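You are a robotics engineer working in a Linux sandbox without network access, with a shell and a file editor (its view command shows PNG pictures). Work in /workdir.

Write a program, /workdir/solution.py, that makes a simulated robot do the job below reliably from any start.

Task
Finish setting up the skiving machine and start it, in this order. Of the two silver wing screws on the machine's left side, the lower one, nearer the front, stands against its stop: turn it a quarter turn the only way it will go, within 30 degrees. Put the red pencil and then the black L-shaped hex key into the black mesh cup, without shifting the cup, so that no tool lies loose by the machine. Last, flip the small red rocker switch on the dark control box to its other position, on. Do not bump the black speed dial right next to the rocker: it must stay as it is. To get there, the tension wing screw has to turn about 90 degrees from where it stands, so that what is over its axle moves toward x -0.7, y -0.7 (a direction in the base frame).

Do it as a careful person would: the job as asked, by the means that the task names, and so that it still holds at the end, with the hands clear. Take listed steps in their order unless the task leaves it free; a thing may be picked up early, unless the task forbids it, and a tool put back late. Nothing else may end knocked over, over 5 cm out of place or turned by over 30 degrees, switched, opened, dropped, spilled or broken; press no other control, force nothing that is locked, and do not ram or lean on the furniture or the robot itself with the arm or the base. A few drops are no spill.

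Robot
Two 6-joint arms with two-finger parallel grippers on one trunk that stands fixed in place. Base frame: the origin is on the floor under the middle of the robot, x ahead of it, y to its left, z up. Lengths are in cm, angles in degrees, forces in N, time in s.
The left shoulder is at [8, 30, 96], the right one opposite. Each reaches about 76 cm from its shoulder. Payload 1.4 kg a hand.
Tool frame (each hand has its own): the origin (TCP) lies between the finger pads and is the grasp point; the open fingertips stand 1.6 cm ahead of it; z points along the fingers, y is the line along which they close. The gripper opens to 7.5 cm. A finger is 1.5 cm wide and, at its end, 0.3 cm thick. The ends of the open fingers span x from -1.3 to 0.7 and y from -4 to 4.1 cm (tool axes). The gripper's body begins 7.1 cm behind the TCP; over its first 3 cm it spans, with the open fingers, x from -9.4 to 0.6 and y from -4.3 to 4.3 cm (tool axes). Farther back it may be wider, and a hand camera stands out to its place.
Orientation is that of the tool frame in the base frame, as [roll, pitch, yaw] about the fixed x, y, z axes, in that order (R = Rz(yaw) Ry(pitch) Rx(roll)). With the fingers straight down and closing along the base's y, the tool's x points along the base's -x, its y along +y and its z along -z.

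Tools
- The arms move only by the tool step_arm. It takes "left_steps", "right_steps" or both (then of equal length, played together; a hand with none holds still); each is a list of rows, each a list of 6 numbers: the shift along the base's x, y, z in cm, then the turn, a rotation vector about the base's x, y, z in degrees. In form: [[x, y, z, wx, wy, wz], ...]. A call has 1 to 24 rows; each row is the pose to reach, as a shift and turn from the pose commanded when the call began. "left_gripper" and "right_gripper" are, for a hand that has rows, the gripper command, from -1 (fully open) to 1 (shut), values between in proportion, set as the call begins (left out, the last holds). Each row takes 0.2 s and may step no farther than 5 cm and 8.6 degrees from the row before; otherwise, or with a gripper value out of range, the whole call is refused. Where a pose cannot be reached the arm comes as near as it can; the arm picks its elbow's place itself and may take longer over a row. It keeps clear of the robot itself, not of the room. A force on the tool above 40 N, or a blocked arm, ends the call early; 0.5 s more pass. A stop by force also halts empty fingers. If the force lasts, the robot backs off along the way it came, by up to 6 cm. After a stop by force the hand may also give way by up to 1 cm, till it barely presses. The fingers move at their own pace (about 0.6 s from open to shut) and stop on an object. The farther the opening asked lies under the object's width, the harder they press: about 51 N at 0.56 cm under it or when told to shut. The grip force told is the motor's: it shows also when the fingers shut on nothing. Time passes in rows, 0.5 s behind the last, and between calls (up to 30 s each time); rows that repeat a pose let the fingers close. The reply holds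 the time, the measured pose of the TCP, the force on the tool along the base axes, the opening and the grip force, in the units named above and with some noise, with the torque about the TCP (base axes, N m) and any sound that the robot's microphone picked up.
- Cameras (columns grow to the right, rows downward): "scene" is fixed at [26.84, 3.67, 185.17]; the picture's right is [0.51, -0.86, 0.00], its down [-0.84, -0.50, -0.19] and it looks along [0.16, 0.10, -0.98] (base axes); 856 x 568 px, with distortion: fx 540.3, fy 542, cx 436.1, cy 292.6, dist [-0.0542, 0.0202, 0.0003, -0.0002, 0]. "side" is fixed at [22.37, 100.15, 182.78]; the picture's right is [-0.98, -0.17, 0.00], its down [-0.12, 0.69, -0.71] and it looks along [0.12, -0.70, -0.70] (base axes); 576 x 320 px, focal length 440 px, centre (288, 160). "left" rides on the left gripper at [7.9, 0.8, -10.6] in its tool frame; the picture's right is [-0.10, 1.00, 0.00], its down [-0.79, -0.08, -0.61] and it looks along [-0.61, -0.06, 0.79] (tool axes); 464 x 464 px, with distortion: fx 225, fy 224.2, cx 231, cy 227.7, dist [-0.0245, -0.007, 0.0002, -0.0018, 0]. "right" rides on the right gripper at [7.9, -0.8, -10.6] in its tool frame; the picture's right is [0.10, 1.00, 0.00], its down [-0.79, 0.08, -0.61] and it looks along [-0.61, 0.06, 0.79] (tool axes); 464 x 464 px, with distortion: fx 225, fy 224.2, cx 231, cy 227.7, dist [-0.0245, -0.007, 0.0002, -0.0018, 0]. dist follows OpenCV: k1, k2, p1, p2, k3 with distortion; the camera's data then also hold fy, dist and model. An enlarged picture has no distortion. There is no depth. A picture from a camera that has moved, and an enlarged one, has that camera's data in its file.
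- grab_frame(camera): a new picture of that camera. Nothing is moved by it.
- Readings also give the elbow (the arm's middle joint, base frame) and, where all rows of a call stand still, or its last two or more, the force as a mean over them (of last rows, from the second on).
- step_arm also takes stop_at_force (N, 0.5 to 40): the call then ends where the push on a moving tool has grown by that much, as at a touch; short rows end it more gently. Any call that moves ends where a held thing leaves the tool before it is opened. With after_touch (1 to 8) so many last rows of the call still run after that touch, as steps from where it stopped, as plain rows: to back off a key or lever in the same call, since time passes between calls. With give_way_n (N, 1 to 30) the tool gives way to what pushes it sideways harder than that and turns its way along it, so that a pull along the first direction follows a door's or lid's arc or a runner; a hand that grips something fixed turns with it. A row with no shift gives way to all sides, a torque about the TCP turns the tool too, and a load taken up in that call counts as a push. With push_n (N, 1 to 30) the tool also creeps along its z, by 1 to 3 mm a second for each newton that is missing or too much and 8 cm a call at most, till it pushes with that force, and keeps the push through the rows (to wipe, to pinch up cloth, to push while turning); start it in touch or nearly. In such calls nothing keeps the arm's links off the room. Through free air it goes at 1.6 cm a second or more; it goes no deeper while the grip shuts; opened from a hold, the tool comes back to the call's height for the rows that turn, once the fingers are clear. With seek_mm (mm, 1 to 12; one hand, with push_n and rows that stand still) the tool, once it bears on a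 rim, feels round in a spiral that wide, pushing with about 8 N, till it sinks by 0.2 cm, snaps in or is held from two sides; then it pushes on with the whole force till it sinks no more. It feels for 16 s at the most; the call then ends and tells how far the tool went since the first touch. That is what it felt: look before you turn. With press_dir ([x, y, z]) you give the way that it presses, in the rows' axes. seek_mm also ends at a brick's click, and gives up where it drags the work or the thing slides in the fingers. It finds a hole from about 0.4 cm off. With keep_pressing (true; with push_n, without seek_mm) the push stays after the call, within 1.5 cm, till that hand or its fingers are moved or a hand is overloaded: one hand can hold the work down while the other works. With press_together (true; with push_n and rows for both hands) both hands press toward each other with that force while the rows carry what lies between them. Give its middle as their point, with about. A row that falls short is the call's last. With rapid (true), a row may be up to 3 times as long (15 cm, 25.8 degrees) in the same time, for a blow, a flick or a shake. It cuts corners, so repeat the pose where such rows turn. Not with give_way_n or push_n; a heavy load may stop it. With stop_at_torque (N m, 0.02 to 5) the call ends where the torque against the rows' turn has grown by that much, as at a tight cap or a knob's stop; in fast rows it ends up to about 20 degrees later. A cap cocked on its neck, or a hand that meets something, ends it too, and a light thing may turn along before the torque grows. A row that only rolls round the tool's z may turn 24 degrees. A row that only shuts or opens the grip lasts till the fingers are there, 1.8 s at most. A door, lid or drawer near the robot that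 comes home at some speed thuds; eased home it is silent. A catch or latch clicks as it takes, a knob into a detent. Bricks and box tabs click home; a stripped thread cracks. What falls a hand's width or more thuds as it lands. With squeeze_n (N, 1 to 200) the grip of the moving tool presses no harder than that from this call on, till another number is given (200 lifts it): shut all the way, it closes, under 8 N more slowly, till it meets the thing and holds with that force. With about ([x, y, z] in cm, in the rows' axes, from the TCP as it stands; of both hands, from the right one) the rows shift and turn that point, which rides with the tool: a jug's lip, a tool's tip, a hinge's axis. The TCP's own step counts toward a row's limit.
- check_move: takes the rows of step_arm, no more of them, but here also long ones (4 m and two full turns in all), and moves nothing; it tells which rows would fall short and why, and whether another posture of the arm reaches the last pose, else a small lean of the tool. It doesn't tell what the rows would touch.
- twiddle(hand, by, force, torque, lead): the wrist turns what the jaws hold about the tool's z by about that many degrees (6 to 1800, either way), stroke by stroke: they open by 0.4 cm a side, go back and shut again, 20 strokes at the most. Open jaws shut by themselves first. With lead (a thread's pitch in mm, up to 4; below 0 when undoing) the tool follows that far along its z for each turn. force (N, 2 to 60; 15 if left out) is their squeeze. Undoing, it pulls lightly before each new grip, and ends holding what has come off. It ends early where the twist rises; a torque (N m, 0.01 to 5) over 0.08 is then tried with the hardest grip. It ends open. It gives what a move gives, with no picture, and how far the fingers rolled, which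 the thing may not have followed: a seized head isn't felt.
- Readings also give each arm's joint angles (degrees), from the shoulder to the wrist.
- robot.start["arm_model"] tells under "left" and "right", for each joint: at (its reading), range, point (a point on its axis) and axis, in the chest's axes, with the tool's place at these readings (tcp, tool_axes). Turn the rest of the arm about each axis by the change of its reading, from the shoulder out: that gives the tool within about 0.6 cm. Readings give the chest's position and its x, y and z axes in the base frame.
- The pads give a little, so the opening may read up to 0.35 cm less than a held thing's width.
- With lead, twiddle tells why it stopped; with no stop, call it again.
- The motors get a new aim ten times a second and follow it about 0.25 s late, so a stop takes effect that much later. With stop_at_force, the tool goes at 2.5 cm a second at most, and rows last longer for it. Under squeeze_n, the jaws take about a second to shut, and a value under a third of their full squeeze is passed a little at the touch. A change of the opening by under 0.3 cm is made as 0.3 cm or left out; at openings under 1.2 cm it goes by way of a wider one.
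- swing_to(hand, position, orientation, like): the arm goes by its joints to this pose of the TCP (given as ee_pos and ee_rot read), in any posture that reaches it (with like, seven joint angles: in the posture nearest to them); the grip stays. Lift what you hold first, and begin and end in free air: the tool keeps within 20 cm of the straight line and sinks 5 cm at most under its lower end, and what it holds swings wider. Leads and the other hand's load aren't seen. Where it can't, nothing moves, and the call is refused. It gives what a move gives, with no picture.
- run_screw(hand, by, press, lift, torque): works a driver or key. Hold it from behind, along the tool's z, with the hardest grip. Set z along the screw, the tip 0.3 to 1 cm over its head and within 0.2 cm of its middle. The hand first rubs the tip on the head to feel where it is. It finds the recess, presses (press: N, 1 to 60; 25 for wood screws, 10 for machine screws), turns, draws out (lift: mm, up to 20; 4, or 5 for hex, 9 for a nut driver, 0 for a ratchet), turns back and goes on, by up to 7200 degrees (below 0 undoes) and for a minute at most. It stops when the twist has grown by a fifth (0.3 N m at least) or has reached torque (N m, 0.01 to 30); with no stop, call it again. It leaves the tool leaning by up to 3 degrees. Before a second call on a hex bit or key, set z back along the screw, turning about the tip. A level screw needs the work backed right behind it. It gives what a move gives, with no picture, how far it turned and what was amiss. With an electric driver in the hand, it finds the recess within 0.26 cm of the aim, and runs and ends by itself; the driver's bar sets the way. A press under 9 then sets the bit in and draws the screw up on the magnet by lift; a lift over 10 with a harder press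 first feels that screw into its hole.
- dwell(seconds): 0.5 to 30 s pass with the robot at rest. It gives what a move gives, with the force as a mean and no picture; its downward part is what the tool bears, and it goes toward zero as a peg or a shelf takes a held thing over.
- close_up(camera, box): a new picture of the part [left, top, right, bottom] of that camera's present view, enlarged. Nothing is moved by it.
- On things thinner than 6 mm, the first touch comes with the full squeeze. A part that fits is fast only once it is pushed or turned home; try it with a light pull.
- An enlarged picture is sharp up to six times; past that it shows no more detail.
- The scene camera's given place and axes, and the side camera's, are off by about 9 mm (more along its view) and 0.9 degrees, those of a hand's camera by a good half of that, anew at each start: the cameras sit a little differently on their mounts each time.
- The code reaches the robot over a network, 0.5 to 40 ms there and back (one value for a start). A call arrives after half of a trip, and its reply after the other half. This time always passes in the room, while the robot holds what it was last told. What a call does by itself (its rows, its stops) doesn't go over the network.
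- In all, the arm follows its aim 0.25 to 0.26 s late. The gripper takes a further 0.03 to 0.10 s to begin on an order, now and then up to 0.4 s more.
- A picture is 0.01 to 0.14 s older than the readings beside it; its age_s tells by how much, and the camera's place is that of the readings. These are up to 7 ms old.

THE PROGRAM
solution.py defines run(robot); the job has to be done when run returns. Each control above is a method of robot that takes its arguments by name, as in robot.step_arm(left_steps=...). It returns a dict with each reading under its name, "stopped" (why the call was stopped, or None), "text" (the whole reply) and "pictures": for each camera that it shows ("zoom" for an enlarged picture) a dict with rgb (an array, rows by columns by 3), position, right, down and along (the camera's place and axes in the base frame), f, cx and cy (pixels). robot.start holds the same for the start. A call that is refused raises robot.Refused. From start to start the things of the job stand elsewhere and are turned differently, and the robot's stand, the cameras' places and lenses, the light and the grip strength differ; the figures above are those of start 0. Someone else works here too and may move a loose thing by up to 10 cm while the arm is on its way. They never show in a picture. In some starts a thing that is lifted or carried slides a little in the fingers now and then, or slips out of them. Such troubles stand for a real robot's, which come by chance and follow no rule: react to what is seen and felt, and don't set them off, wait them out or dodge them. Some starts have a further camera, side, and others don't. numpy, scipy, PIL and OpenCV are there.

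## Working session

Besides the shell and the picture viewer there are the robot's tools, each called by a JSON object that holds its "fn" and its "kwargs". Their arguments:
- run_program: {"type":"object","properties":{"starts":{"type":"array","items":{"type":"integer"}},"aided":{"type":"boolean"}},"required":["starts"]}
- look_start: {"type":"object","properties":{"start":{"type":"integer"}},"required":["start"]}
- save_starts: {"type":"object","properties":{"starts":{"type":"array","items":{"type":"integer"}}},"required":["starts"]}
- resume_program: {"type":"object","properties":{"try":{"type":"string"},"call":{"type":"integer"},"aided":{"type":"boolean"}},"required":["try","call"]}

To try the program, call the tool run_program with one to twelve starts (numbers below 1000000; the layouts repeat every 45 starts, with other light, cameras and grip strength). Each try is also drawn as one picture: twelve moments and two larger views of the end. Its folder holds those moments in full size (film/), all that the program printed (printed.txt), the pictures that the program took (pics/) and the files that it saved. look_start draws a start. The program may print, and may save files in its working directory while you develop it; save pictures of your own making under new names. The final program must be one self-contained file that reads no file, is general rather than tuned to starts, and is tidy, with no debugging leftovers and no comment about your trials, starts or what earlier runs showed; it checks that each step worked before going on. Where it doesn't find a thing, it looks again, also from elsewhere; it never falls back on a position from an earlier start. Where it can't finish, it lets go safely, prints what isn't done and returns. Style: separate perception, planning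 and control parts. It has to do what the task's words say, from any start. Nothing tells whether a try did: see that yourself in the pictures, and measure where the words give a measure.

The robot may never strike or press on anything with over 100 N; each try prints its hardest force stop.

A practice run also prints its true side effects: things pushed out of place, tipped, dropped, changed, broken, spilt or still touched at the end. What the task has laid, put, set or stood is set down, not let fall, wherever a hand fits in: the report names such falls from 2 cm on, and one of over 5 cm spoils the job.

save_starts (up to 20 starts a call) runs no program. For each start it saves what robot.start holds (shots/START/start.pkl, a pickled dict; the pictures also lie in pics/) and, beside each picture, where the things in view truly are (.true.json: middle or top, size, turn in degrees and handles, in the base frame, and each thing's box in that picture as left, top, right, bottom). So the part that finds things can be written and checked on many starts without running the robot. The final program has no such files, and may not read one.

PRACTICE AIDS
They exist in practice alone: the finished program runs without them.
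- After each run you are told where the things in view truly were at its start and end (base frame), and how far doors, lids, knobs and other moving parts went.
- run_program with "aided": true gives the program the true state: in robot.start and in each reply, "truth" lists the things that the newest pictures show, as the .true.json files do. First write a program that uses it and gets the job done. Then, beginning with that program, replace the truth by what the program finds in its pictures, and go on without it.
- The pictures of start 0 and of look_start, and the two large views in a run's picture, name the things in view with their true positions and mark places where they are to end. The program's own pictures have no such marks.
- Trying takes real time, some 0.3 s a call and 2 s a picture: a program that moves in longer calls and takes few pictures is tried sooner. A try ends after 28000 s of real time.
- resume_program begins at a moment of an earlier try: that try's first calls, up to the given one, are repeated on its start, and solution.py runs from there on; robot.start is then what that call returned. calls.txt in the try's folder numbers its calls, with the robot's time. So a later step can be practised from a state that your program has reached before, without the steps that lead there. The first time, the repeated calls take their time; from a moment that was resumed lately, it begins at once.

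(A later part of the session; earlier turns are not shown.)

View /workdir/v/a.png

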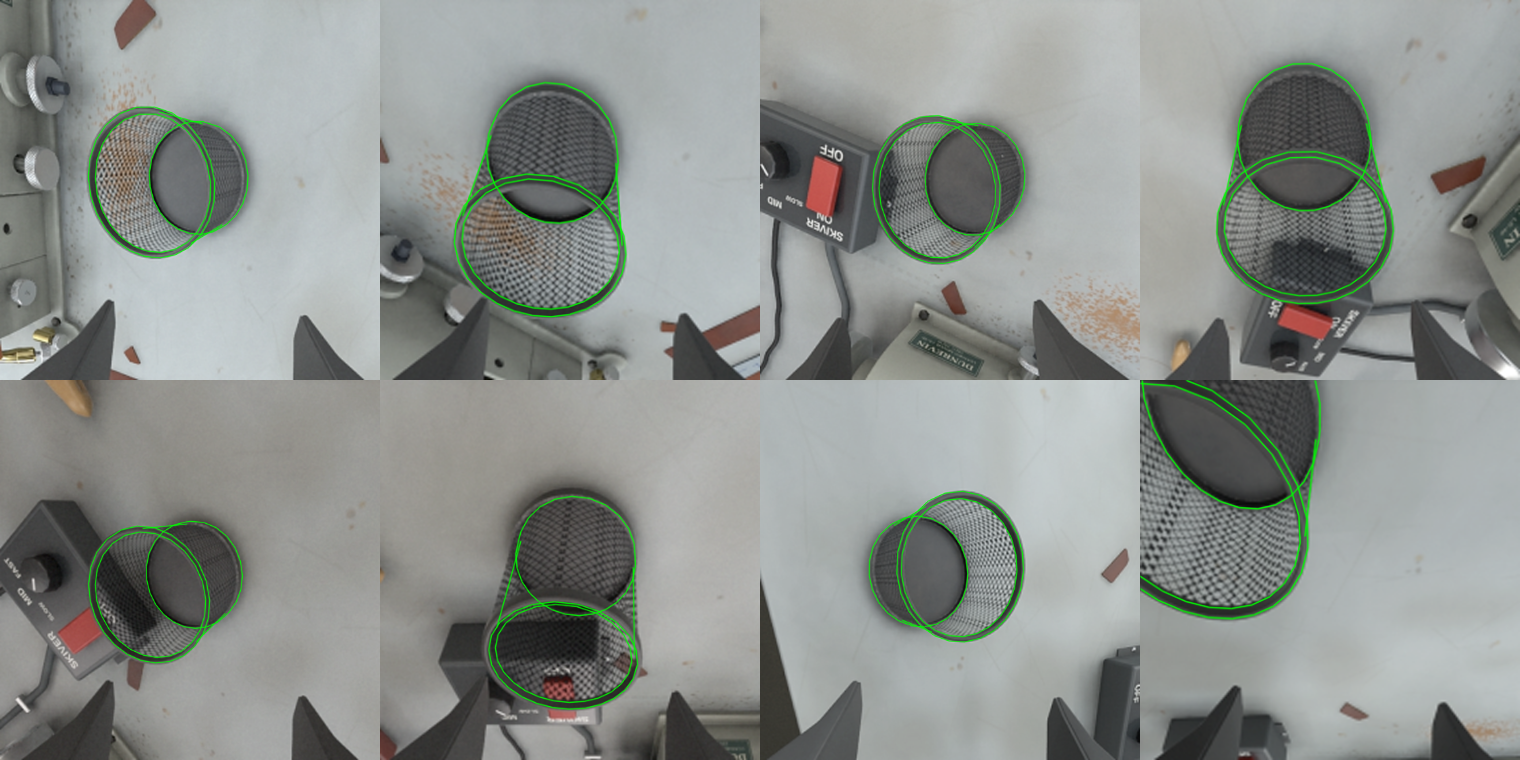

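```bash
cd /workdir; wc -l src/*.py dev/*.py; cat mk.sh; cat src/a_geometry.py
```

```text
   190 src/a_geometry.py
    94 src/b0_models.py
   335 src/b_perception.py
   134 src/c_planning.py
   113 src/d_control.py
   103 src/e_job.py
    45 dev/base.py
    34 dev/coll.py
     3 dev/coll2.py
    42 dev/common.py
    13 dev/e1.py
    23 dev/e2.py
    25 dev/e3.py
    48 dev/e4.py
    29 dev/e5.py
    17 dev/e6.py
    17 dev/e7.py
    14 dev/e8.py
    42 dev/fine.py
    31 dev/harness.py
    55 dev/kin.py
    37 dev/lib.py
    80 dev/lines3d.py
    15 dev/lines4.py
     2 dev/model0.py
    13 dev/mont.py
    23 dev/pick_edges.py
    32 dev/select_edges.py
    95 dev/sfm.py
    29 dev/sfm3.py
    33 dev/sfm3b.py
     7 dev/show.py
    13 dev/summ.py
    14 dev/t1.py
    23 dev/t10.py
    29 dev/t11.py
    10 dev/t2.py
    28 dev/t3.py
    10 dev/t4.py
    40 dev/t5.py
    16 dev/t6.py
     8 dev/t7.py
    12 dev/t8.py
    16 dev/t9.py
     7 dev/tk.py
    44 dev/util.py
    30 dev/views.py
  2073 total
#!/bin/sh
# mk.sh PARTS...: library + harness + dev parts -> solution.py
cd /workdir; cat src/*.py dev/harness.py $(for p in "$@"; do echo dev/$p.py; done) > solution.py; python3 -m py_compile solution.py
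"""Finishes setting up the skiving machine and starts it.

The left hand turns the tension wing screw, the pencil and the hex key are put
into the mesh cup, and the rocker is pressed to ON. Everything is found with
the hand cameras, and looked at again from close by before it is touched.

Lengths are in cm and angles in degrees. A pose is a 4 x 4 matrix, and most
functions also take stacks of poses.
"""
import itertools
from collections import namedtuple
from functools import cached_property

import cv2
import numpy as np
from scipy.optimize import least_squares
from scipy.spatial.transform import Rotation


class Failure(Exception):
    """A step of the job cannot be completed."""


# =============================================================================
# Geometry and kinematics
# =============================================================================

X, Y, Z = np.eye(3)
RANDOM = np.random.default_rng(0)


def shift(offset):
    offset = np.asarray(offset, float)
    pose = np.tile(np.eye(4), offset.shape[:-1] + (1, 1))
    pose[..., :3, 3] = offset
    return pose


def turn(axis, angle=1.0):
    """The rotation by the rotation vector axis * angle."""
    vector = np.asarray(axis, float) * np.asarray(angle, float)[..., None]
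    pose = shift(np.zeros_like(vector))
    matrices = Rotation.from_rotvec(vector.reshape(-1, 3), degrees=True).as_matrix()
    pose[..., :3, :3] = matrices.reshape(vector.shape[:-1] + (3, 3))
    return pose


def rotation_vector(pose):
    return Rotation.from_matrix(pose[..., :3, :3]).as_rotvec(degrees=True)


def disturbance(values):
    """The pose for six values: a shift and a rotation vector."""
    return shift(values[..., :3]) @ turn(values[..., 3:])


def six_values(pose):
    return np.concatenate([origin(pose), rotation_vector(pose)], axis=-1)


def inverse(pose):
    return np.linalg.inv(pose)


def origin(pose):
    return pose[..., :3, 3]


def transform(pose, points):
    """Points given in the frame of a pose (or of each of a stack), in the parent frame."""
    points = np.asarray(points, float)
    if points.ndim == 1:
        return pose[..., :3, :3] @ points + origin(pose)
    return points @ np.swapaxes(pose[..., :3, :3], -1, -2) + pose[..., None, :3, 3]


def length(vectors):
    return np.linalg.norm(vectors, axis=-1)


def unit(vectors):
    return vectors / np.maximum(length(vectors), 1e-9)[..., None]


def heading(vector):
    return np.degrees(np.arctan2(vector[..., 1], vector[..., 0]))


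def wrapped(angle, period=360):
    return (angle + period / 2) % period - period / 2


def combinations(*values):
    """One array per argument; together they run through all combinations."""
    return [grid.ravel() for grid in np.meshgrid(*values, indexing="ij")]


def attitude(azimuth, dip, roll):
    """The fingers point along azimuth, dip below level; at roll 0 the camera hangs underneath."""
    return turn(Z, azimuth) @ turn(Y, 90 + np.asarray(dip)) @ turn(Z, roll)


def between(start, end, fractions):
    """Poses on the straight way from start to end."""
    fractions = np.asarray(fractions, float)
    poses = turn(rotation_vector(end @ inverse(start)), fractions) @ start
    poses[..., :3, 3] = origin(start) + fractions[..., None] * (origin(end) - origin(start))
    return poses


def pose_distance(a, b):
    """The greater of the shift between poses and their turn, with 2 degrees counted as 1 cm."""
    return np.maximum(length(origin(a) - origin(b)), length(rotation_vector(b @ inverse(a))) / 2)


class Kinematics:
    """One arm: base yaw, shoulder, elbow, wrist pitch, wrist yaw and wrist roll."""

    SHOULDER_OFFSET, UPPER_ARM, FOREARM, FOREARM_BEND, WRIST = 2.0, 26.4, 25.22, 13.76, 7.4
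    TOOL = np.array([4.4, 0.0, 16.63])
    LOWEST = np.array([-148, -88, 22, -88, 2, -118])
    HIGHEST = np.array([173, 118, 175, 88, 178, 118])

    def __init__(self, hand):
        self.side = 1 if hand == "left" else -1
        self.base = np.array([6.0, 30.0 * self.side, 96.0])
        self.camera = np.array([7.9, 0.8 * self.side, -10.6])
        self.offsets = np.zeros(6)  # true joint angles less those that the motors read

    def links(self, joints):
        """The poses of the upper arm, the forearm, the wrist and the tool."""
        yaw, shoulder, elbow, pitch, sideways, roll = np.moveaxis(np.asarray(joints, float), -1, 0)
        upper = (shift(self.base) @ turn(Z, -self.side * yaw)
                 @ shift(self.SHOULDER_OFFSET * X) @ turn(Y, shoulder))
        fore = upper @ shift(self.UPPER_ARM * Z) @ turn(Y, elbow)
        wrist = fore @ shift(transform(turn(Y, -self.FOREARM_BEND), self.FOREARM * Z)) @ turn(Y, pitch)
        tool = (wrist @ shift(self.WRIST * Z) @ turn(X, -self.side * (sideways - 90))
                @ turn(Z, -self.side * roll) @ shift(self.TOOL))
        return upper, fore, wrist, tool

    def tool(self, joints):
        return self.links(joints)[-1]

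    def joints(self, poses):
        """The joint angles for tool poses; a pose out of reach gives an elbow below its limit."""
        centre = transform(poses, -self.TOOL) - self.base
        yaw = heading(centre)
        local = turn(Z, -yaw) @ poses
        sideways = np.degrees(np.arcsin(np.clip(local[..., 1, 2], -1, 1)))
        total = np.arctan2(local[..., 0, 2], local[..., 2, 2]) % (2 * np.pi)
        roll = heading((turn(X, sideways) @ turn(Y, -np.degrees(total)) @ local)[..., 0])
        out = length(centre[..., :2]) - self.SHOULDER_OFFSET - self.WRIST * np.sin(total)
        up = centre[..., 2] - self.WRIST * np.cos(total)
        first, second = self.UPPER_ARM, self.FOREARM
        bend = np.arccos(np.clip((out**2 + up**2 - first**2 - second**2) / (2 * first * second), -1, 1))
        lean = np.arctan2(out, up) - np.arctan2(second * np.sin(bend), first + second * np.cos(bend))
        shoulder, elbow = np.degrees(lean), np.degrees(bend) + self.FOREARM_BEND
        pitch = wrapped(np.degrees(total) - shoulder - elbow)
        return np.stack([-self.side * yaw, shoulder, elbow, pitch,
                         90 + self.side * sideways, -self.side * roll], axis=-1)

    def slack(self, joints):
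        """How far the joint nearest to a limit is from it."""
        lowest, highest = self.LOWEST + np.maximum(self.offsets, 0), self.HIGHEST + np.minimum(self.offsets, 0)
        return np.minimum(joints - lowest, highest - joints).min(axis=-1)

    def offset(self, poses, offsets):
        """Where tool poses come to lie when the joints are changed by offsets."""
        return self.tool(self.joints(poses) + offsets)

    def hand_balls(self, opening):
        """Balls (x, y, z, radius) that cover the gripper and its camera, in the tool frame."""
        finger = [(0.35, 0.15, 1.3, 0.35), (-0.3, 0.15, 1.3, 0.35), (0.2, 0.25, 0.2, 0.5), (-1.3, 0.25, 0.2, 0.5)]
        finger += [(x, 0.35, -1.4, 0.7) for x in (0.0, -1.4, -2.8)]
        finger += [(x, 0.7, -3.3, 1.0) for x in (-0.2, -2.3, -4.4)]
        finger += [(x, 1.1, -5.8, 1.45) for x in (-0.5, -3.1, -5.7, -8.3)]
        balls = [(x, side * (opening / 2 + y), z, r) for x, y, z, r in finger for side in (1, -1)]
        balls += [(x, y, -7.8, 1.2) for x in (-0.2, -3.0, -5.8, -8.6) for y in (-3.5, 0.0, 3.5)]
        balls += [(-4.4, 0.0, z, 3.2) for z in (-10.6, -13.6, -16.6)] + [(-8.2, 0.0, -9.6, 1.8)]
        balls += [(x, 0.1 * x * self.side, -12.1, r) for x, r in ((0.5, 1.0), (3.0, 1.0), (5.5, 1.0), (8.9, 1.9))]
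        return np.array(balls)

    def balls(self, joints, hand_balls):
        """The centres and radii of balls that cover the forearm, the wrist and the hand."""
        _, fore, wrist, tool = self.links(joints)
        on_fore = np.array([(-6.0, 0.0, z, 4.0) for z in (3, 8, 13, 18, 22)])
        on_wrist = np.array([(0, 0, 0, 4.0), (-4, 0, 3, 3.5), (-4, 0, 7.4, 3.7), (-7.5, 0, 7.4, 3.7)])
        parts = ((fore, on_fore), (wrist, on_wrist), (tool, hand_balls))
        centres = np.concatenate([transform(pose, part[:, :3]) for pose, part in parts], axis=-2)
        return centres, np.concatenate([part[:, 3] for _, part in parts])
```

```bash
cd /workdir; cat src/b0_models.py; cat src/b_perception.py
```

```text
# =============================================================================
# The shapes of the things
# =============================================================================

BENCH = 78.0

# The machine's frame has its origin on the tension screw's axle, x toward the back and y to the left.
# Each of its edges is given by two ends (in 0.1 mm); seen from the first, the brighter side is on the right.
MACHINE_EDGES = np.array("""
-1203  -192  221 -1434  -171   27    -795  -183  542  -671  -184  546    -204  -185 -480   -29  -183 -481
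  -42  -204  329   -41  -165   38       7  -158 -536  -199  -171 -531      38  -179  186    32  -217  410
-1604  -443 -459 -1624  -222 -516   -1154  -168 -489  -924  -336 -484    -941  -344 -469 -1090  -253 -473
 -932  -329 -524  -769  -381 -521    -909  -274  507 -1031  -280  397    -885  -320  545  -751  -321  554
 -836  -348   26  -833  -350 -265    -836  -334  193  -835  -334   56    -834  -349 -223  -829  -354 -451
 -727  -363 -528  -903  -323 -533    -712  -393 -481  -435  -380 -485    -495  -385 -476  -320  -313 -479
 -384  -378 -464  -579  -411 -464    -370  -362 -492  -229  -196 -479    -241  -181 -527  -430  -363 -542
  -47  -267  236   -48  -238  -61     -43  -291  514   -45  -211  378     -43  -473  625   -45  -274  509
   27  -197 -477   136  -278 -474      31  -254  484    26  -394  603     123  -266 -473   208  -431 -468
-1426  -456 -487 -1618  -394 -478    -989  -496 -315  -982  -491   81    -651  -437 -341  -654  -434  188
 -640  -487  489   -65  -487  479    -582  -410 -466  -766  -404 -465    -502  -498  696  -369  -503  657
 -236  -485  639  -769  -491  616      12  -485  726   -72  -485  643     127  -456  104   135  -505 -113
  129  -521 -235   135  -551 -442     167  -455  263   167  -456  118     194  -485  545   406  -488  586
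  221  -487  730     9  -488  723     250  -490  309   591  -489  312     268  -486  738   754  -484  740
  476  -478  342   278  -511  359     585  -591 -432   815  -590 -428     827  -601 -520   535  -597 -525
-1487  -530 -499 -1462  -953 -511     -96  -788 -458  -331  -790 -460     -92  -475  668   -77  -794  664
   18  -792  738    15  -497  736     128  -641  -45   130  -644 -360     177  -788 -455    12  -784 -455
  740  -495  758   744  -817  757    -929  -870 2039  -454  -975 2107    -502  -838  833    50  -838  833
 -497 -1022 2098  -953  -911 2029     -26  -840  830   462  -847  824   -1416 -1812 -490 -1425  -464 -492
 -680 -1108 1268  -501 -1112  880    -674 -1095 1915  -655 -1098 1449    -430 -1264 2331  -295 -1040 2334
 -705 -1216 1608  -703 -1386 1619    -705 -1445 1548  -708 -1141 1547    -704 -1363 1780  -703 -1229 1777
 -703 -1218 1678  -703 -1411 1682    -666 -1357 1283  -653 -1098 1279    -593 -1472 2242  -597 -1109 2242
-1568 -1442 -526 -1551 -1662 -552   -1455 -1268 -511 -1447 -1873 -513   -1266 -1705  131 -1268 -1206  130
-1211 -1155  142 -1204 -1730  142    -695 -1468 1846  -699 -1463 1545    -655 -1519 1449  -666 -1516 1865
 -352 -1521 2266  -663 -1501 2221    -324 -1534 2337  -434 -1293 2330    -266 -1723  724  -284 -1278  738
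 -233 -1578 2330  -452 -1355 2335   -1245 -1727  169 -1065 -1728  562   -1188 -1726  390  -906 -1729  686
-1005 -1728  629  -406 -1728  828    -666 -1725  739  -221 -1731  735   -1538 -2013  -53 -1542 -1827 -133
-1450 -1866  -72 -1458 -2045  -40     302 -1965 1450   332 -2012 1076   -1584 -2566  -66 -1568 -2405 -154
-1456 -2716 -504 -1456 -3118 -497   -1284 -2964   27 -1280 -2972 -272     872 -2381  753   871 -3649  764
-1416 -3836 -475 -1413 -2770 -484   -1291 -3374 -101 -1277 -3170 -100   -1281 -2979 -266 -1280 -3652 -263
-1273 -3661   18 -1277 -2938   19   -1463 -3449 -494 -1462 -3861 -491   -1276 -3663 -268 -1285 -3660   30
-1241 -3790  280 -1280 -3790 -261    -934 -3783  697 -1208 -3789  393     819 -3778  774  -772 -3782  757
""".split(), float).reshape(-1, 2, 3) / 100
AXLE_HEIGHT = 5.3
MACHINE_MIDDLE = np.array([-4.0, -14.0, 5.0])
COLLAR = np.array([0.0, -0.26, 0.0])


def closed(corners):
    """The edges of a polygon."""
    return np.stack([corners, np.roll(corners, -1, axis=0)], axis=1)


def circle(radius, height, count=24):
    return transform(turn(Z, np.arange(count) * 360 / count), (radius, 0, height))


def rectangle(x0, x1, y0, y1, z):
    return np.array([(x0, y0, z), (x1, y0, z), (x1, y1, z), (x0, y1, z)], float)


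# The frames of the cup and of the control box lie on the bench: under the cup's middle, and under
# the rocker's pivot with x toward ON.
CUP_HEIGHT, CUP_RADIUS, CUP_FLOOR = 9.8, 4.0, 0.3
CUP_RIM = np.vstack([circle(4.0, 9.45), circle(3.97, 9.75)])
CUP_BASE = np.vstack([circle(3.95, 0.0), circle(3.95, 0.4)])
CUP_MOUTH = closed(circle(3.62, 9.6)[::-1])
CUP_RINGS = np.vstack([closed(circle(4.0, 9.6)), closed(circle(3.95, 0.2)), CUP_MOUTH])

BOX_CORNERS = np.vstack([rectangle(-3.62, 4.8, -8.87, 3.1, z) for z in (0.2, 4.25)]
                        + [rectangle(-3.4, 4.6, -8.65, 2.9, 4.55)])
DIAL = np.array([-0.1, -5.1, 6.5])
ROCKER_PIVOT = np.array([0.0, 0.0, 4.9])
ROCKER_FACE = rectangle(-1.9, 1.9, -1.05, 1.05, 0.55)[::-1]
OFF, ON = -9, 9


def rocker_face(tilt):
    return transform(shift(ROCKER_PIVOT) @ turn(Y, tilt), ROCKER_FACE)


# A tool's frame is in the middle of its shaft, with x along it. Its body runs along the axes; it shows
# as a thin stroke of its colour along the strokes, and not along the gaps.
Tool = namedtuple("Tool", "name radius colour axes strokes gaps")
PENCIL = Tool("pencil", 0.38, "redness",
              axes=np.array([[(-8.6, 0, 0), (8.6, 0, 0)]]),
              strokes=np.array([[(-6.4, 0, 0), (0, 0, 0)], [(0, 0, 0), (6.4, 0, 0)]]),
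              gaps=np.array([[(-10.5, 0, 0), (-8.9, 0, 0)], [(8.9, 0, 0), (10.5, 0, 0)]]))
KEY = Tool("hex key", 0.24, "darkness",
           axes=np.array([[(-4.65, 0, 0), (4.6, 0, 0)], [(4.6, 0, 0), (4.6, 3.35, 0)]]),
           strokes=np.array([[(-4.5, 0, 0), (-0.4, 0, 0)], [(-0.4, 0, 0), (3.9, 0, 0)], [(4.6, 0.7, 0), (4.6, 3.1, 0)]]),
           gaps=np.array([[(-6.2, 0, 0), (-5.0, 0, 0)], [(5.3, 0, 0), (6.5, 0, 0)],
                          [(4.6, 3.7, 0), (4.6, 4.9, 0)], [(4.6, -1.9, 0), (4.6, -0.7, 0)]]))


# =============================================================================
# Perception
# =============================================================================

class Picture:
    """A picture with its pinhole camera."""

    DIRECTIONS = 16

    def __init__(self, rgb, focal, centre, pose):
        self.rgb, self.focal, self.centre, self.pose = rgb, focal, centre, pose
        self.size = len(rgb)
        self.clear = np.ones(rgb.shape[:2], np.uint8)

    @classmethod
    def of(cls, data):
        pose = shift(data["position"])
        pose[:3, :3] = Rotation.from_matrix(np.column_stack([data["right"], data["down"], data["along"]])).as_matrix()
        return cls(np.asarray(data["rgb"]), float(data["f"]), np.array([data["cx"], data["cy"]], float), pose)

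    def reduced(self, factor):
        size = int(self.size * min(factor, 1))
        scale = size / self.size
        rgb, clear = (cv2.resize(image, (size, size), interpolation=cv2.INTER_AREA) for image in (self.rgb, self.clear))
        smaller = Picture(rgb, self.focal * scale, (self.centre + 0.5) * scale - 0.5, self.pose)
        smaller.clear = clear
        return smaller

    def project(self, points):
        """The pixels and the depths of points."""
        local = transform(inverse(self.pose), points)
        depth = local[..., 2]
        return self.centre + self.focal * local[..., :2] / np.maximum(depth, 0.1)[..., None], depth

    def hide(self, points):
        """Marks what lies behind the convex hull of points as not seen."""
        pixels, _ = self.project(points)
        cv2.fillConvexPoly(self.clear, cv2.convexHull(np.clip(pixels, -9999, 9999).astype(np.int32)), 0)

    def shows(self, pixels):
        inside = ((pixels > 2) & (pixels < self.size - 3)).all(axis=-1)
        column, row = np.moveaxis(np.clip(pixels, 0, self.size - 1).astype(int), -1, 0)
        return inside & (self.clear[row, column] > 0)

    @cached_property
    def levels(self):
        return np.log(cv2.GaussianBlur(self.rgb.astype(np.float32), (0, 0), 0.8) + 20)

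    @cached_property
    def redness(self):
        return self.levels[..., 0] - self.levels[..., 1]

    @cached_property
    def darkness(self):
        return -self.levels[..., 0]

    @cached_property
    def gradient(self):
        """The gradient of the log brightness, in units of what makes a faint edge."""
        grey = cv2.GaussianBlur(self.rgb.astype(np.float32).mean(axis=2), (0, 0), 1.0)
        level = np.log(grey + 25)
        gradient = np.dstack([cv2.Sobel(level, cv2.CV_32F, 1, 0), cv2.Sobel(level, cv2.CV_32F, 0, 1)]) / 8
        return gradient / max(0.008, 2.5 * np.percentile(length(gradient), 30))

    @cached_property
    def edge_distances(self):
        """For each direction of the gradient, every pixel's distance to such an edge."""
        across, down = (np.clip(100 * self.gradient[..., i], -3e4, 3e4).astype(np.int16) for i in (0, 1))
        edges = (cv2.Canny(across, down, 100, 200, L2gradient=True) > 0) & (self.clear > 0)
        direction, step = heading(self.gradient), 360 / self.DIRECTIONS
        others = [~edges | (np.abs(wrapped(direction - step * k)) > step) for k in range(self.DIRECTIONS)]
        return [cv2.distanceTransform(other.astype(np.uint8), cv2.DIST_L2, 3) for other in others]

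    def edge_nearness(self, tolerance):
        """How much nearer each pixel is to an edge of each direction than its surroundings are."""
        maps = [np.exp(-(np.minimum(distance / tolerance, 5)) ** 2 / 2) for distance in self.edge_distances]
        width = int(10 * tolerance) + 10
        return np.array([near - 0.7 * cv2.blur(near, (width, width)) for near in maps]) * self.clear


def sample(image, pixels):
    """An image's values at a table of pixels."""
    pixels = pixels.astype(np.float32)
    return cv2.remap(image, pixels[..., 0], pixels[..., 1], cv2.INTER_LINEAR, borderMode=cv2.BORDER_REPLICATE)


def right_of(directions):
    return directions[..., ::-1] * (-1, 1)


def points_along(edges, counts):
    """Evenly spread points on edges, each with a second point a little farther along."""
    index = np.repeat(np.arange(len(edges)), counts)
    fraction = np.concatenate([(np.arange(count) + 0.5) / count for count in counts])
    start, way = edges[index, 0], edges[index, 1] - edges[index, 0]
    points = start + fraction[:, None] * way
    return np.stack([points, points + 0.1 * unit(way)]), index


def rank_poses(picture, edges, poses, tolerance):
    """How well the edges of a model lie on those of the picture, at each of the poses."""
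    sizes = length(edges[:, 1] - edges[:, 0])
    points, _ = points_along(edges, np.clip(np.sqrt(sizes).round().astype(int), 1, 4))
    nearness, scores = picture.edge_nearness(tolerance), []
    for part in np.array_split(poses, len(poses) // 2000 + 1):
        pixels, ahead = (picture.project(transform(part, p))[0] for p in points)
        direction = np.round(heading(right_of(ahead - pixels)) * picture.DIRECTIONS / 360).astype(int)
        column, row = np.moveaxis(np.clip(pixels, 0, picture.size - 1).round().astype(int), -1, 0)
        seen = picture.shows(pixels)
        total = (nearness[direction % picture.DIRECTIONS, row, column] * seen).sum(axis=1)
        scores.append(total / np.sqrt(seen.sum(axis=1) + 10))
    return np.concatenate(scores)


def measure_edges(picture, edges, pose, reach):
    """Looks across a model's edges for the picture's edges.

    Gives the points tried, their normals in the picture, the offsets of what was
    found (nan for nothing) and the edges that the points belong to.
    """
    ends, depths = picture.project(transform(pose, edges))
    counts = np.clip(length(ends[:, 1] - ends[:, 0]) / 7, 1, 10).astype(int)
    points, index = points_along(edges, counts)
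    points = transform(pose, points)
    (pixels, ahead), _ = picture.project(points)
    seen = picture.shows(pixels) & (depths[index].min(axis=1) > 2)
    points, pixels, normals = points[0, seen], pixels[seen], right_of(unit(ahead - pixels)[seen])
    if not seen.any():
        return points, normals, np.empty(0), index[seen]
    steps = np.arange(-reach - 1, reach + 2)
    gradient = sample(picture.gradient, pixels[:, None] + steps[:, None] * normals[:, None])
    across = (gradient * normals[:, None]).sum(axis=-1)
    before, middle, after = across[:, :-2], across[:, 1:-1], across[:, 2:]
    is_edge = (middle >= before) & (middle > after) & (middle > 1) & (middle > 0.88 * length(gradient[:, 1:-1]))
    merit = is_edge * np.sqrt(np.abs(middle)) * np.exp(-(steps[1:-1] / reach) ** 2)
    best = np.arange(len(merit)), merit.argmax(axis=1)
    bend = np.minimum(before[best] - 2 * middle[best] + after[best], -1e-6)
    offsets = steps[1:-1][best[1]] + (before[best] - after[best]) / (2 * bend)
    return points, normals, np.where(is_edge[best], offsets, np.nan), index[seen]


Fit = namedtuple("Fit", "pose found share covariance")


def is_sound(fit, found, share):
    return fit.found >= found and fit.share >= share


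def fit_edges(views, start, expected, doubt, reaches=(8, 6, 4, 3, 2, 2)):
    """Refines a model's pose on (picture, edges) pairs that were taken from one camera pose.

    The fit begins at start. It leans toward expected as far as the doubt about
    that (cm, degrees, at the camera) warrants.
    """
    camera, pose = views[0][0].pose, start
    stiffness = 1 / np.repeat(doubt, 3) ** 2
    for reach in reaches:
        slopes, offsets = [], []
        for picture, edges in views:
            points, normals, found, _ = measure_edges(picture, edges, pose, reach)
            local = transform(inverse(camera), points)
            by_shift = np.column_stack([normals, -(normals * local[:, :2]).sum(axis=1) / local[:, 2]])
            by_shift *= picture.focal / local[:, 2:]
            slopes.append(np.hstack([by_shift, np.radians(np.cross(local, by_shift))]))
            offsets.append(found)
        tried = np.concatenate(offsets)
        slopes, offsets = np.vstack(slopes)[np.isfinite(tried)], tried[np.isfinite(tried)]
        strayed, step = six_values(inverse(camera) @ pose @ inverse(expected) @ camera), np.zeros(6)
        for _ in range(3):
            weighted = slopes.T * 0.25 / (1 + ((offsets - slopes @ step) / (0.4 * reach)) ** 2) ** 2
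            covariance = np.linalg.inv(weighted @ slopes + np.diag(stiffness))
            step = covariance @ (weighted @ offsets - stiffness * strayed)
        pose = camera @ disturbance(step) @ inverse(camera) @ pose
    found = int((np.abs(offsets - slopes @ step) < 1.2).sum())
    return Fit(pose, found, found / max(len(tried), 1), covariance)


def best_fit(views, candidates, tolerance, expected, doubt):
    """Fits a model from the most promising of many candidate poses."""
    picture, edges = views[0]
    marks = np.array([edges.min(axis=(0, 1)), edges.max(axis=(0, 1)), edges[0, 0]])
    leaders = candidates[np.argsort(-rank_poses(picture, edges, candidates, tolerance))[:300]]
    fits = []
    while len(leaders) and len(fits) < 8:
        first = leaders[0]
        fits.append(fit_edges(views, first, first if expected is None else expected, doubt))
        pixels, _ = picture.project(transform(leaders, marks))
        leaders = leaders[length(pixels - pixels[0]).max(axis=1) > 2 * tolerance]
    return max(fits, key=lambda fit: fit.found * fit.share)


def refind(views, expected, doubt):
    """Fits a model that is about at the expected pose."""
    camera = views[0][0].pose
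    errors = disturbance(RANDOM.normal(size=(6000, 6)) * np.repeat(doubt, 3) * RANDOM.uniform(0.3, 1.3, (6000, 1)))
    return best_fit(views, camera @ errors @ inverse(camera) @ expected, 4, expected, doubt)


def standing_poses(picture, where, step, mark, height, yaws, least_dip=20):
    """Upright poses at a height that bring a model's mark onto a grid of pixels, where a mask allows."""
    pixels = step * np.argwhere((where & (picture.clear > 0))[::step, ::step])[:, ::-1]
    rays = unit(np.column_stack([pixels - picture.centre, np.full(len(pixels), picture.focal)])) @ picture.pose[:3, :3].T
    rays = rays[rays[:, 2] < -np.sin(np.radians(least_dip))]
    spots = origin(picture.pose) + rays * (height + mark[2] - picture.pose[2, 3]) / rays[:, 2:]
    return (shift(spots)[:, None] @ turn(Z, yaws) @ shift(-mark)).reshape(-1, 4, 4)


def outline(picture, pose, corners):
    """The edges that bound a dark convex body in a picture."""
    pixels, _ = picture.project(transform(pose, corners))
    return closed(corners[cv2.convexHull(pixels.astype(np.float32), clockwise=True, returnPoints=False).ravel()])


def search_machine(pictures):
    """Looks for the machine anywhere in pictures whose camera may be well off its given pose."""
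    views = [(picture, MACHINE_EDGES) for picture in pictures]
    for error in (0, -6, 6):
        poses = standing_poses(pictures[0], True, 5, MACHINE_MIDDLE, BENCH + AXLE_HEIGHT + error,
                               np.arange(-80, 81, 5), least_dip=12)
        fit = best_fit(views, poses, 3, None, (3, 8))
        if is_sound(fit, 120, 0.55):
            return fit
    return None


def find_cup(picture):
    """The cup's pose, or None."""
    poses = np.vstack([standing_poses(picture, True, 4, CUP_HEIGHT * Z, BENCH + error, [0.0]) for error in (-1, 1)])
    if not len(poses):
        return None
    pose = best_fit([(picture, CUP_RINGS)], poses, 3, None, (1, 1)).pose
    edges = np.vstack([outline(picture, pose, CUP_RIM), outline(picture, pose, CUP_BASE), CUP_MOUTH])
    fit = fit_edges([(picture, edges)], pose, pose, (0.5, 0.5), (4, 3, 2, 2))
    return fit


def find_box(picture):
    """The control box's pose, or None."""
    poses = standing_poses(picture, picture.redness > 0.45, 4, ROCKER_PIVOT + 0.55 * Z, BENCH, np.arange(0, 360, 6))
    if not len(poses):
        return None
    face = closed(rocker_face(0))
    pose = best_fit([(picture, np.vstack([closed(BOX_CORNERS[:4]), closed(BOX_CORNERS[4:8]), face]))], poses, 4, None, (1, 1)).pose
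    return max((fit_edges([(picture, np.vstack([outline(picture, pose, BOX_CORNERS), closed(rocker_face(tilt))]))],
                          pose, pose, (1, 1), (6, 4, 3, 2, 2)) for tilt in (OFF, ON)), key=lambda fit: fit.found)


def stroke_strengths(picture, tool, strokes, poses):
    """For each pose and stroke, from 0 to 1, how clearly a line of a tool's colour and width runs there."""
    colour = getattr(picture, tool.colour)
    points, _ = points_along(strokes, [8] * len(strokes))
    strengths = []
    for part in np.array_split(poses, len(poses) // 10000 + 1):
        (pixels, depths), (ahead, _) = (picture.project(transform(part, p)) for p in points)
        aside = right_of(unit(ahead - pixels)) * (1.5 + 2 * tool.radius * picture.focal / np.maximum(depths, 5))[..., None]
        contrast = sample(colour, pixels) - np.maximum(sample(colour, pixels + aside), sample(colour, pixels - aside))
        strengths.append(np.tanh(np.maximum(contrast, 0) / 0.3) * picture.shows(pixels))
    return np.vstack(strengths).reshape(len(poses), len(strokes), -1).mean(axis=-1)


def find_tool(picture, tool):
    """The pose of a tool that lies on the bench, or None."""
    def rate(poses):
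        strokes, gaps = (stroke_strengths(picture, tool, lines, poses) for lines in (tool.strokes, tool.gaps))
        return (strokes.mean(axis=1) + strokes.min(axis=1)) / 2 - 0.5 * gaps.mean(axis=1)

    thin = cv2.morphologyEx(getattr(picture, tool.colour), cv2.MORPH_TOPHAT, np.ones((21, 21))) > 0.3
    poses = standing_poses(picture, thin, 2, 0 * Z, BENCH + tool.radius, np.arange(0, 180, 4), least_dip=25)
    if not len(poses):
        return None
    poses = poses[np.argsort(-stroke_strengths(picture, tool, tool.axes[:1] * 0.7, poses)[:, 0])[:4000]]
    poses = np.vstack([poses @ flip for flip in (np.eye(4), *turn(np.eye(3), 180))])
    for spread in (0.4, 0.2, 0.1):
        leaders = poses[np.argsort(-rate(poses))[:40]]
        poses = np.repeat(leaders, 50, axis=0) @ disturbance(RANDOM.normal(size=(2000, 6)) * (2, 0.5, 0, 0, 0, 5) * spread)
    scores = rate(poses)
    return poses[scores.argmax()], scores.max()


def finger_edges(opening):
    """The outline of both fingers as the hand camera sees it, in the tool frame."""
    corners = np.array([(0.76, 2.08, -4.8), (0.72, 0.64, -1.31), (0.69, 0.16, 1.49),
                        (0.43, 0.0, 1.62), (-0.71, -0.06, 1.32), (-4.59, 0.14, -3.2)]) + opening / 2 * Y
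    edges = np.stack([corners[:-1], corners[1:]], axis=1)
    return np.concatenate([edges, edges[:, ::-1] * (1, -1, 1)])


def hide_gripper(picture, tool, opening):
    finger = np.array([(1.0, -0.2, 2.0), (1.0, 0.6, 2.0), (-1, -0.2, 2.0), (-9.5, -0.3, -5), (1, -0.3, -6),
                       (1, 2.7, -5), (-9.5, 2.7, -5), (1, 2.7, -8)]) + opening / 2 * Y
    body = np.column_stack(combinations((1.2, -9), (-4.8, 4.8), (-5.3, -12)))
    for part in (finger, finger * (1, -1, 1), body):
        picture.hide(transform(tool, part))


class Calibration:
    """Works out the arms' joint offsets, the camera mounts and the machine's pose from sightings."""

    ARM_DOUBT = np.array([0.8, 2.5, 4, 4, 2.5, 2.5, 0.45, 0.45, 0.45, 0.3, 0.3, 0.3])
    MACHINE_DOUBT = np.array([10, 10, 0.5, 10])
    PLAY = np.diag(np.repeat((0.15, 0.3), 3) ** 2)

    def __init__(self, arms, machine):
        self.arms, self.first_guess, self.machine = arms, machine, machine
        self.doubt = np.concatenate([self.ARM_DOUBT] * len(arms) + [self.MACHINE_DOUBT])
        self.values = np.zeros(len(self.doubt))
        self.sightings = []

    def add(self, arm, fit, of_fingers=False):
        """Takes in a fit of the machine, or of the arm's own fingers, made at the arm's present pose."""
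        covariance = fit.covariance + self.PLAY * (0.01 if of_fingers else 1)
        weights = np.linalg.inv(np.linalg.cholesky(covariance))
        joints = None if of_fingers else arm.joints - arm.kinematics.offsets
        self.sightings.append((self.arms.index(arm), joints, inverse(arm.camera) @ fit.pose, weights))
        self.values = least_squares(self.misfit, self.values, loss="soft_l1", f_scale=2).x
        offsets, mounts, self.machine = self.unpack(self.values)
        for each, offset, mount in zip(self.arms, offsets, mounts):
            each.kinematics.offsets, each.mount = offset, mount

    def unpack(self, values):
        of_arms, of_machine = values[:-4].reshape(-1, 12), values[-4:]
        mounts = [arm.lens.pose @ disturbance(error) for arm, error in zip(self.arms, of_arms[:, 6:])]
        return of_arms[:, :6], mounts, self.first_guess @ shift(of_machine[:3]) @ turn(Z, of_machine[3])

    def misfit(self, values):
        offsets, mounts, machine = self.unpack(values)
        misfits = [values / self.doubt]
        for index, joints, seen, weights in self.sightings:
            expected = inverse(mounts[index])
            if joints is not None:
                expected = expected @ inverse(self.arms[index].kinematics.tool(joints + offsets[index])) @ machine
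            misfits.append(weights @ six_values(seen @ inverse(expected)))
        return np.concatenate(misfits)
```

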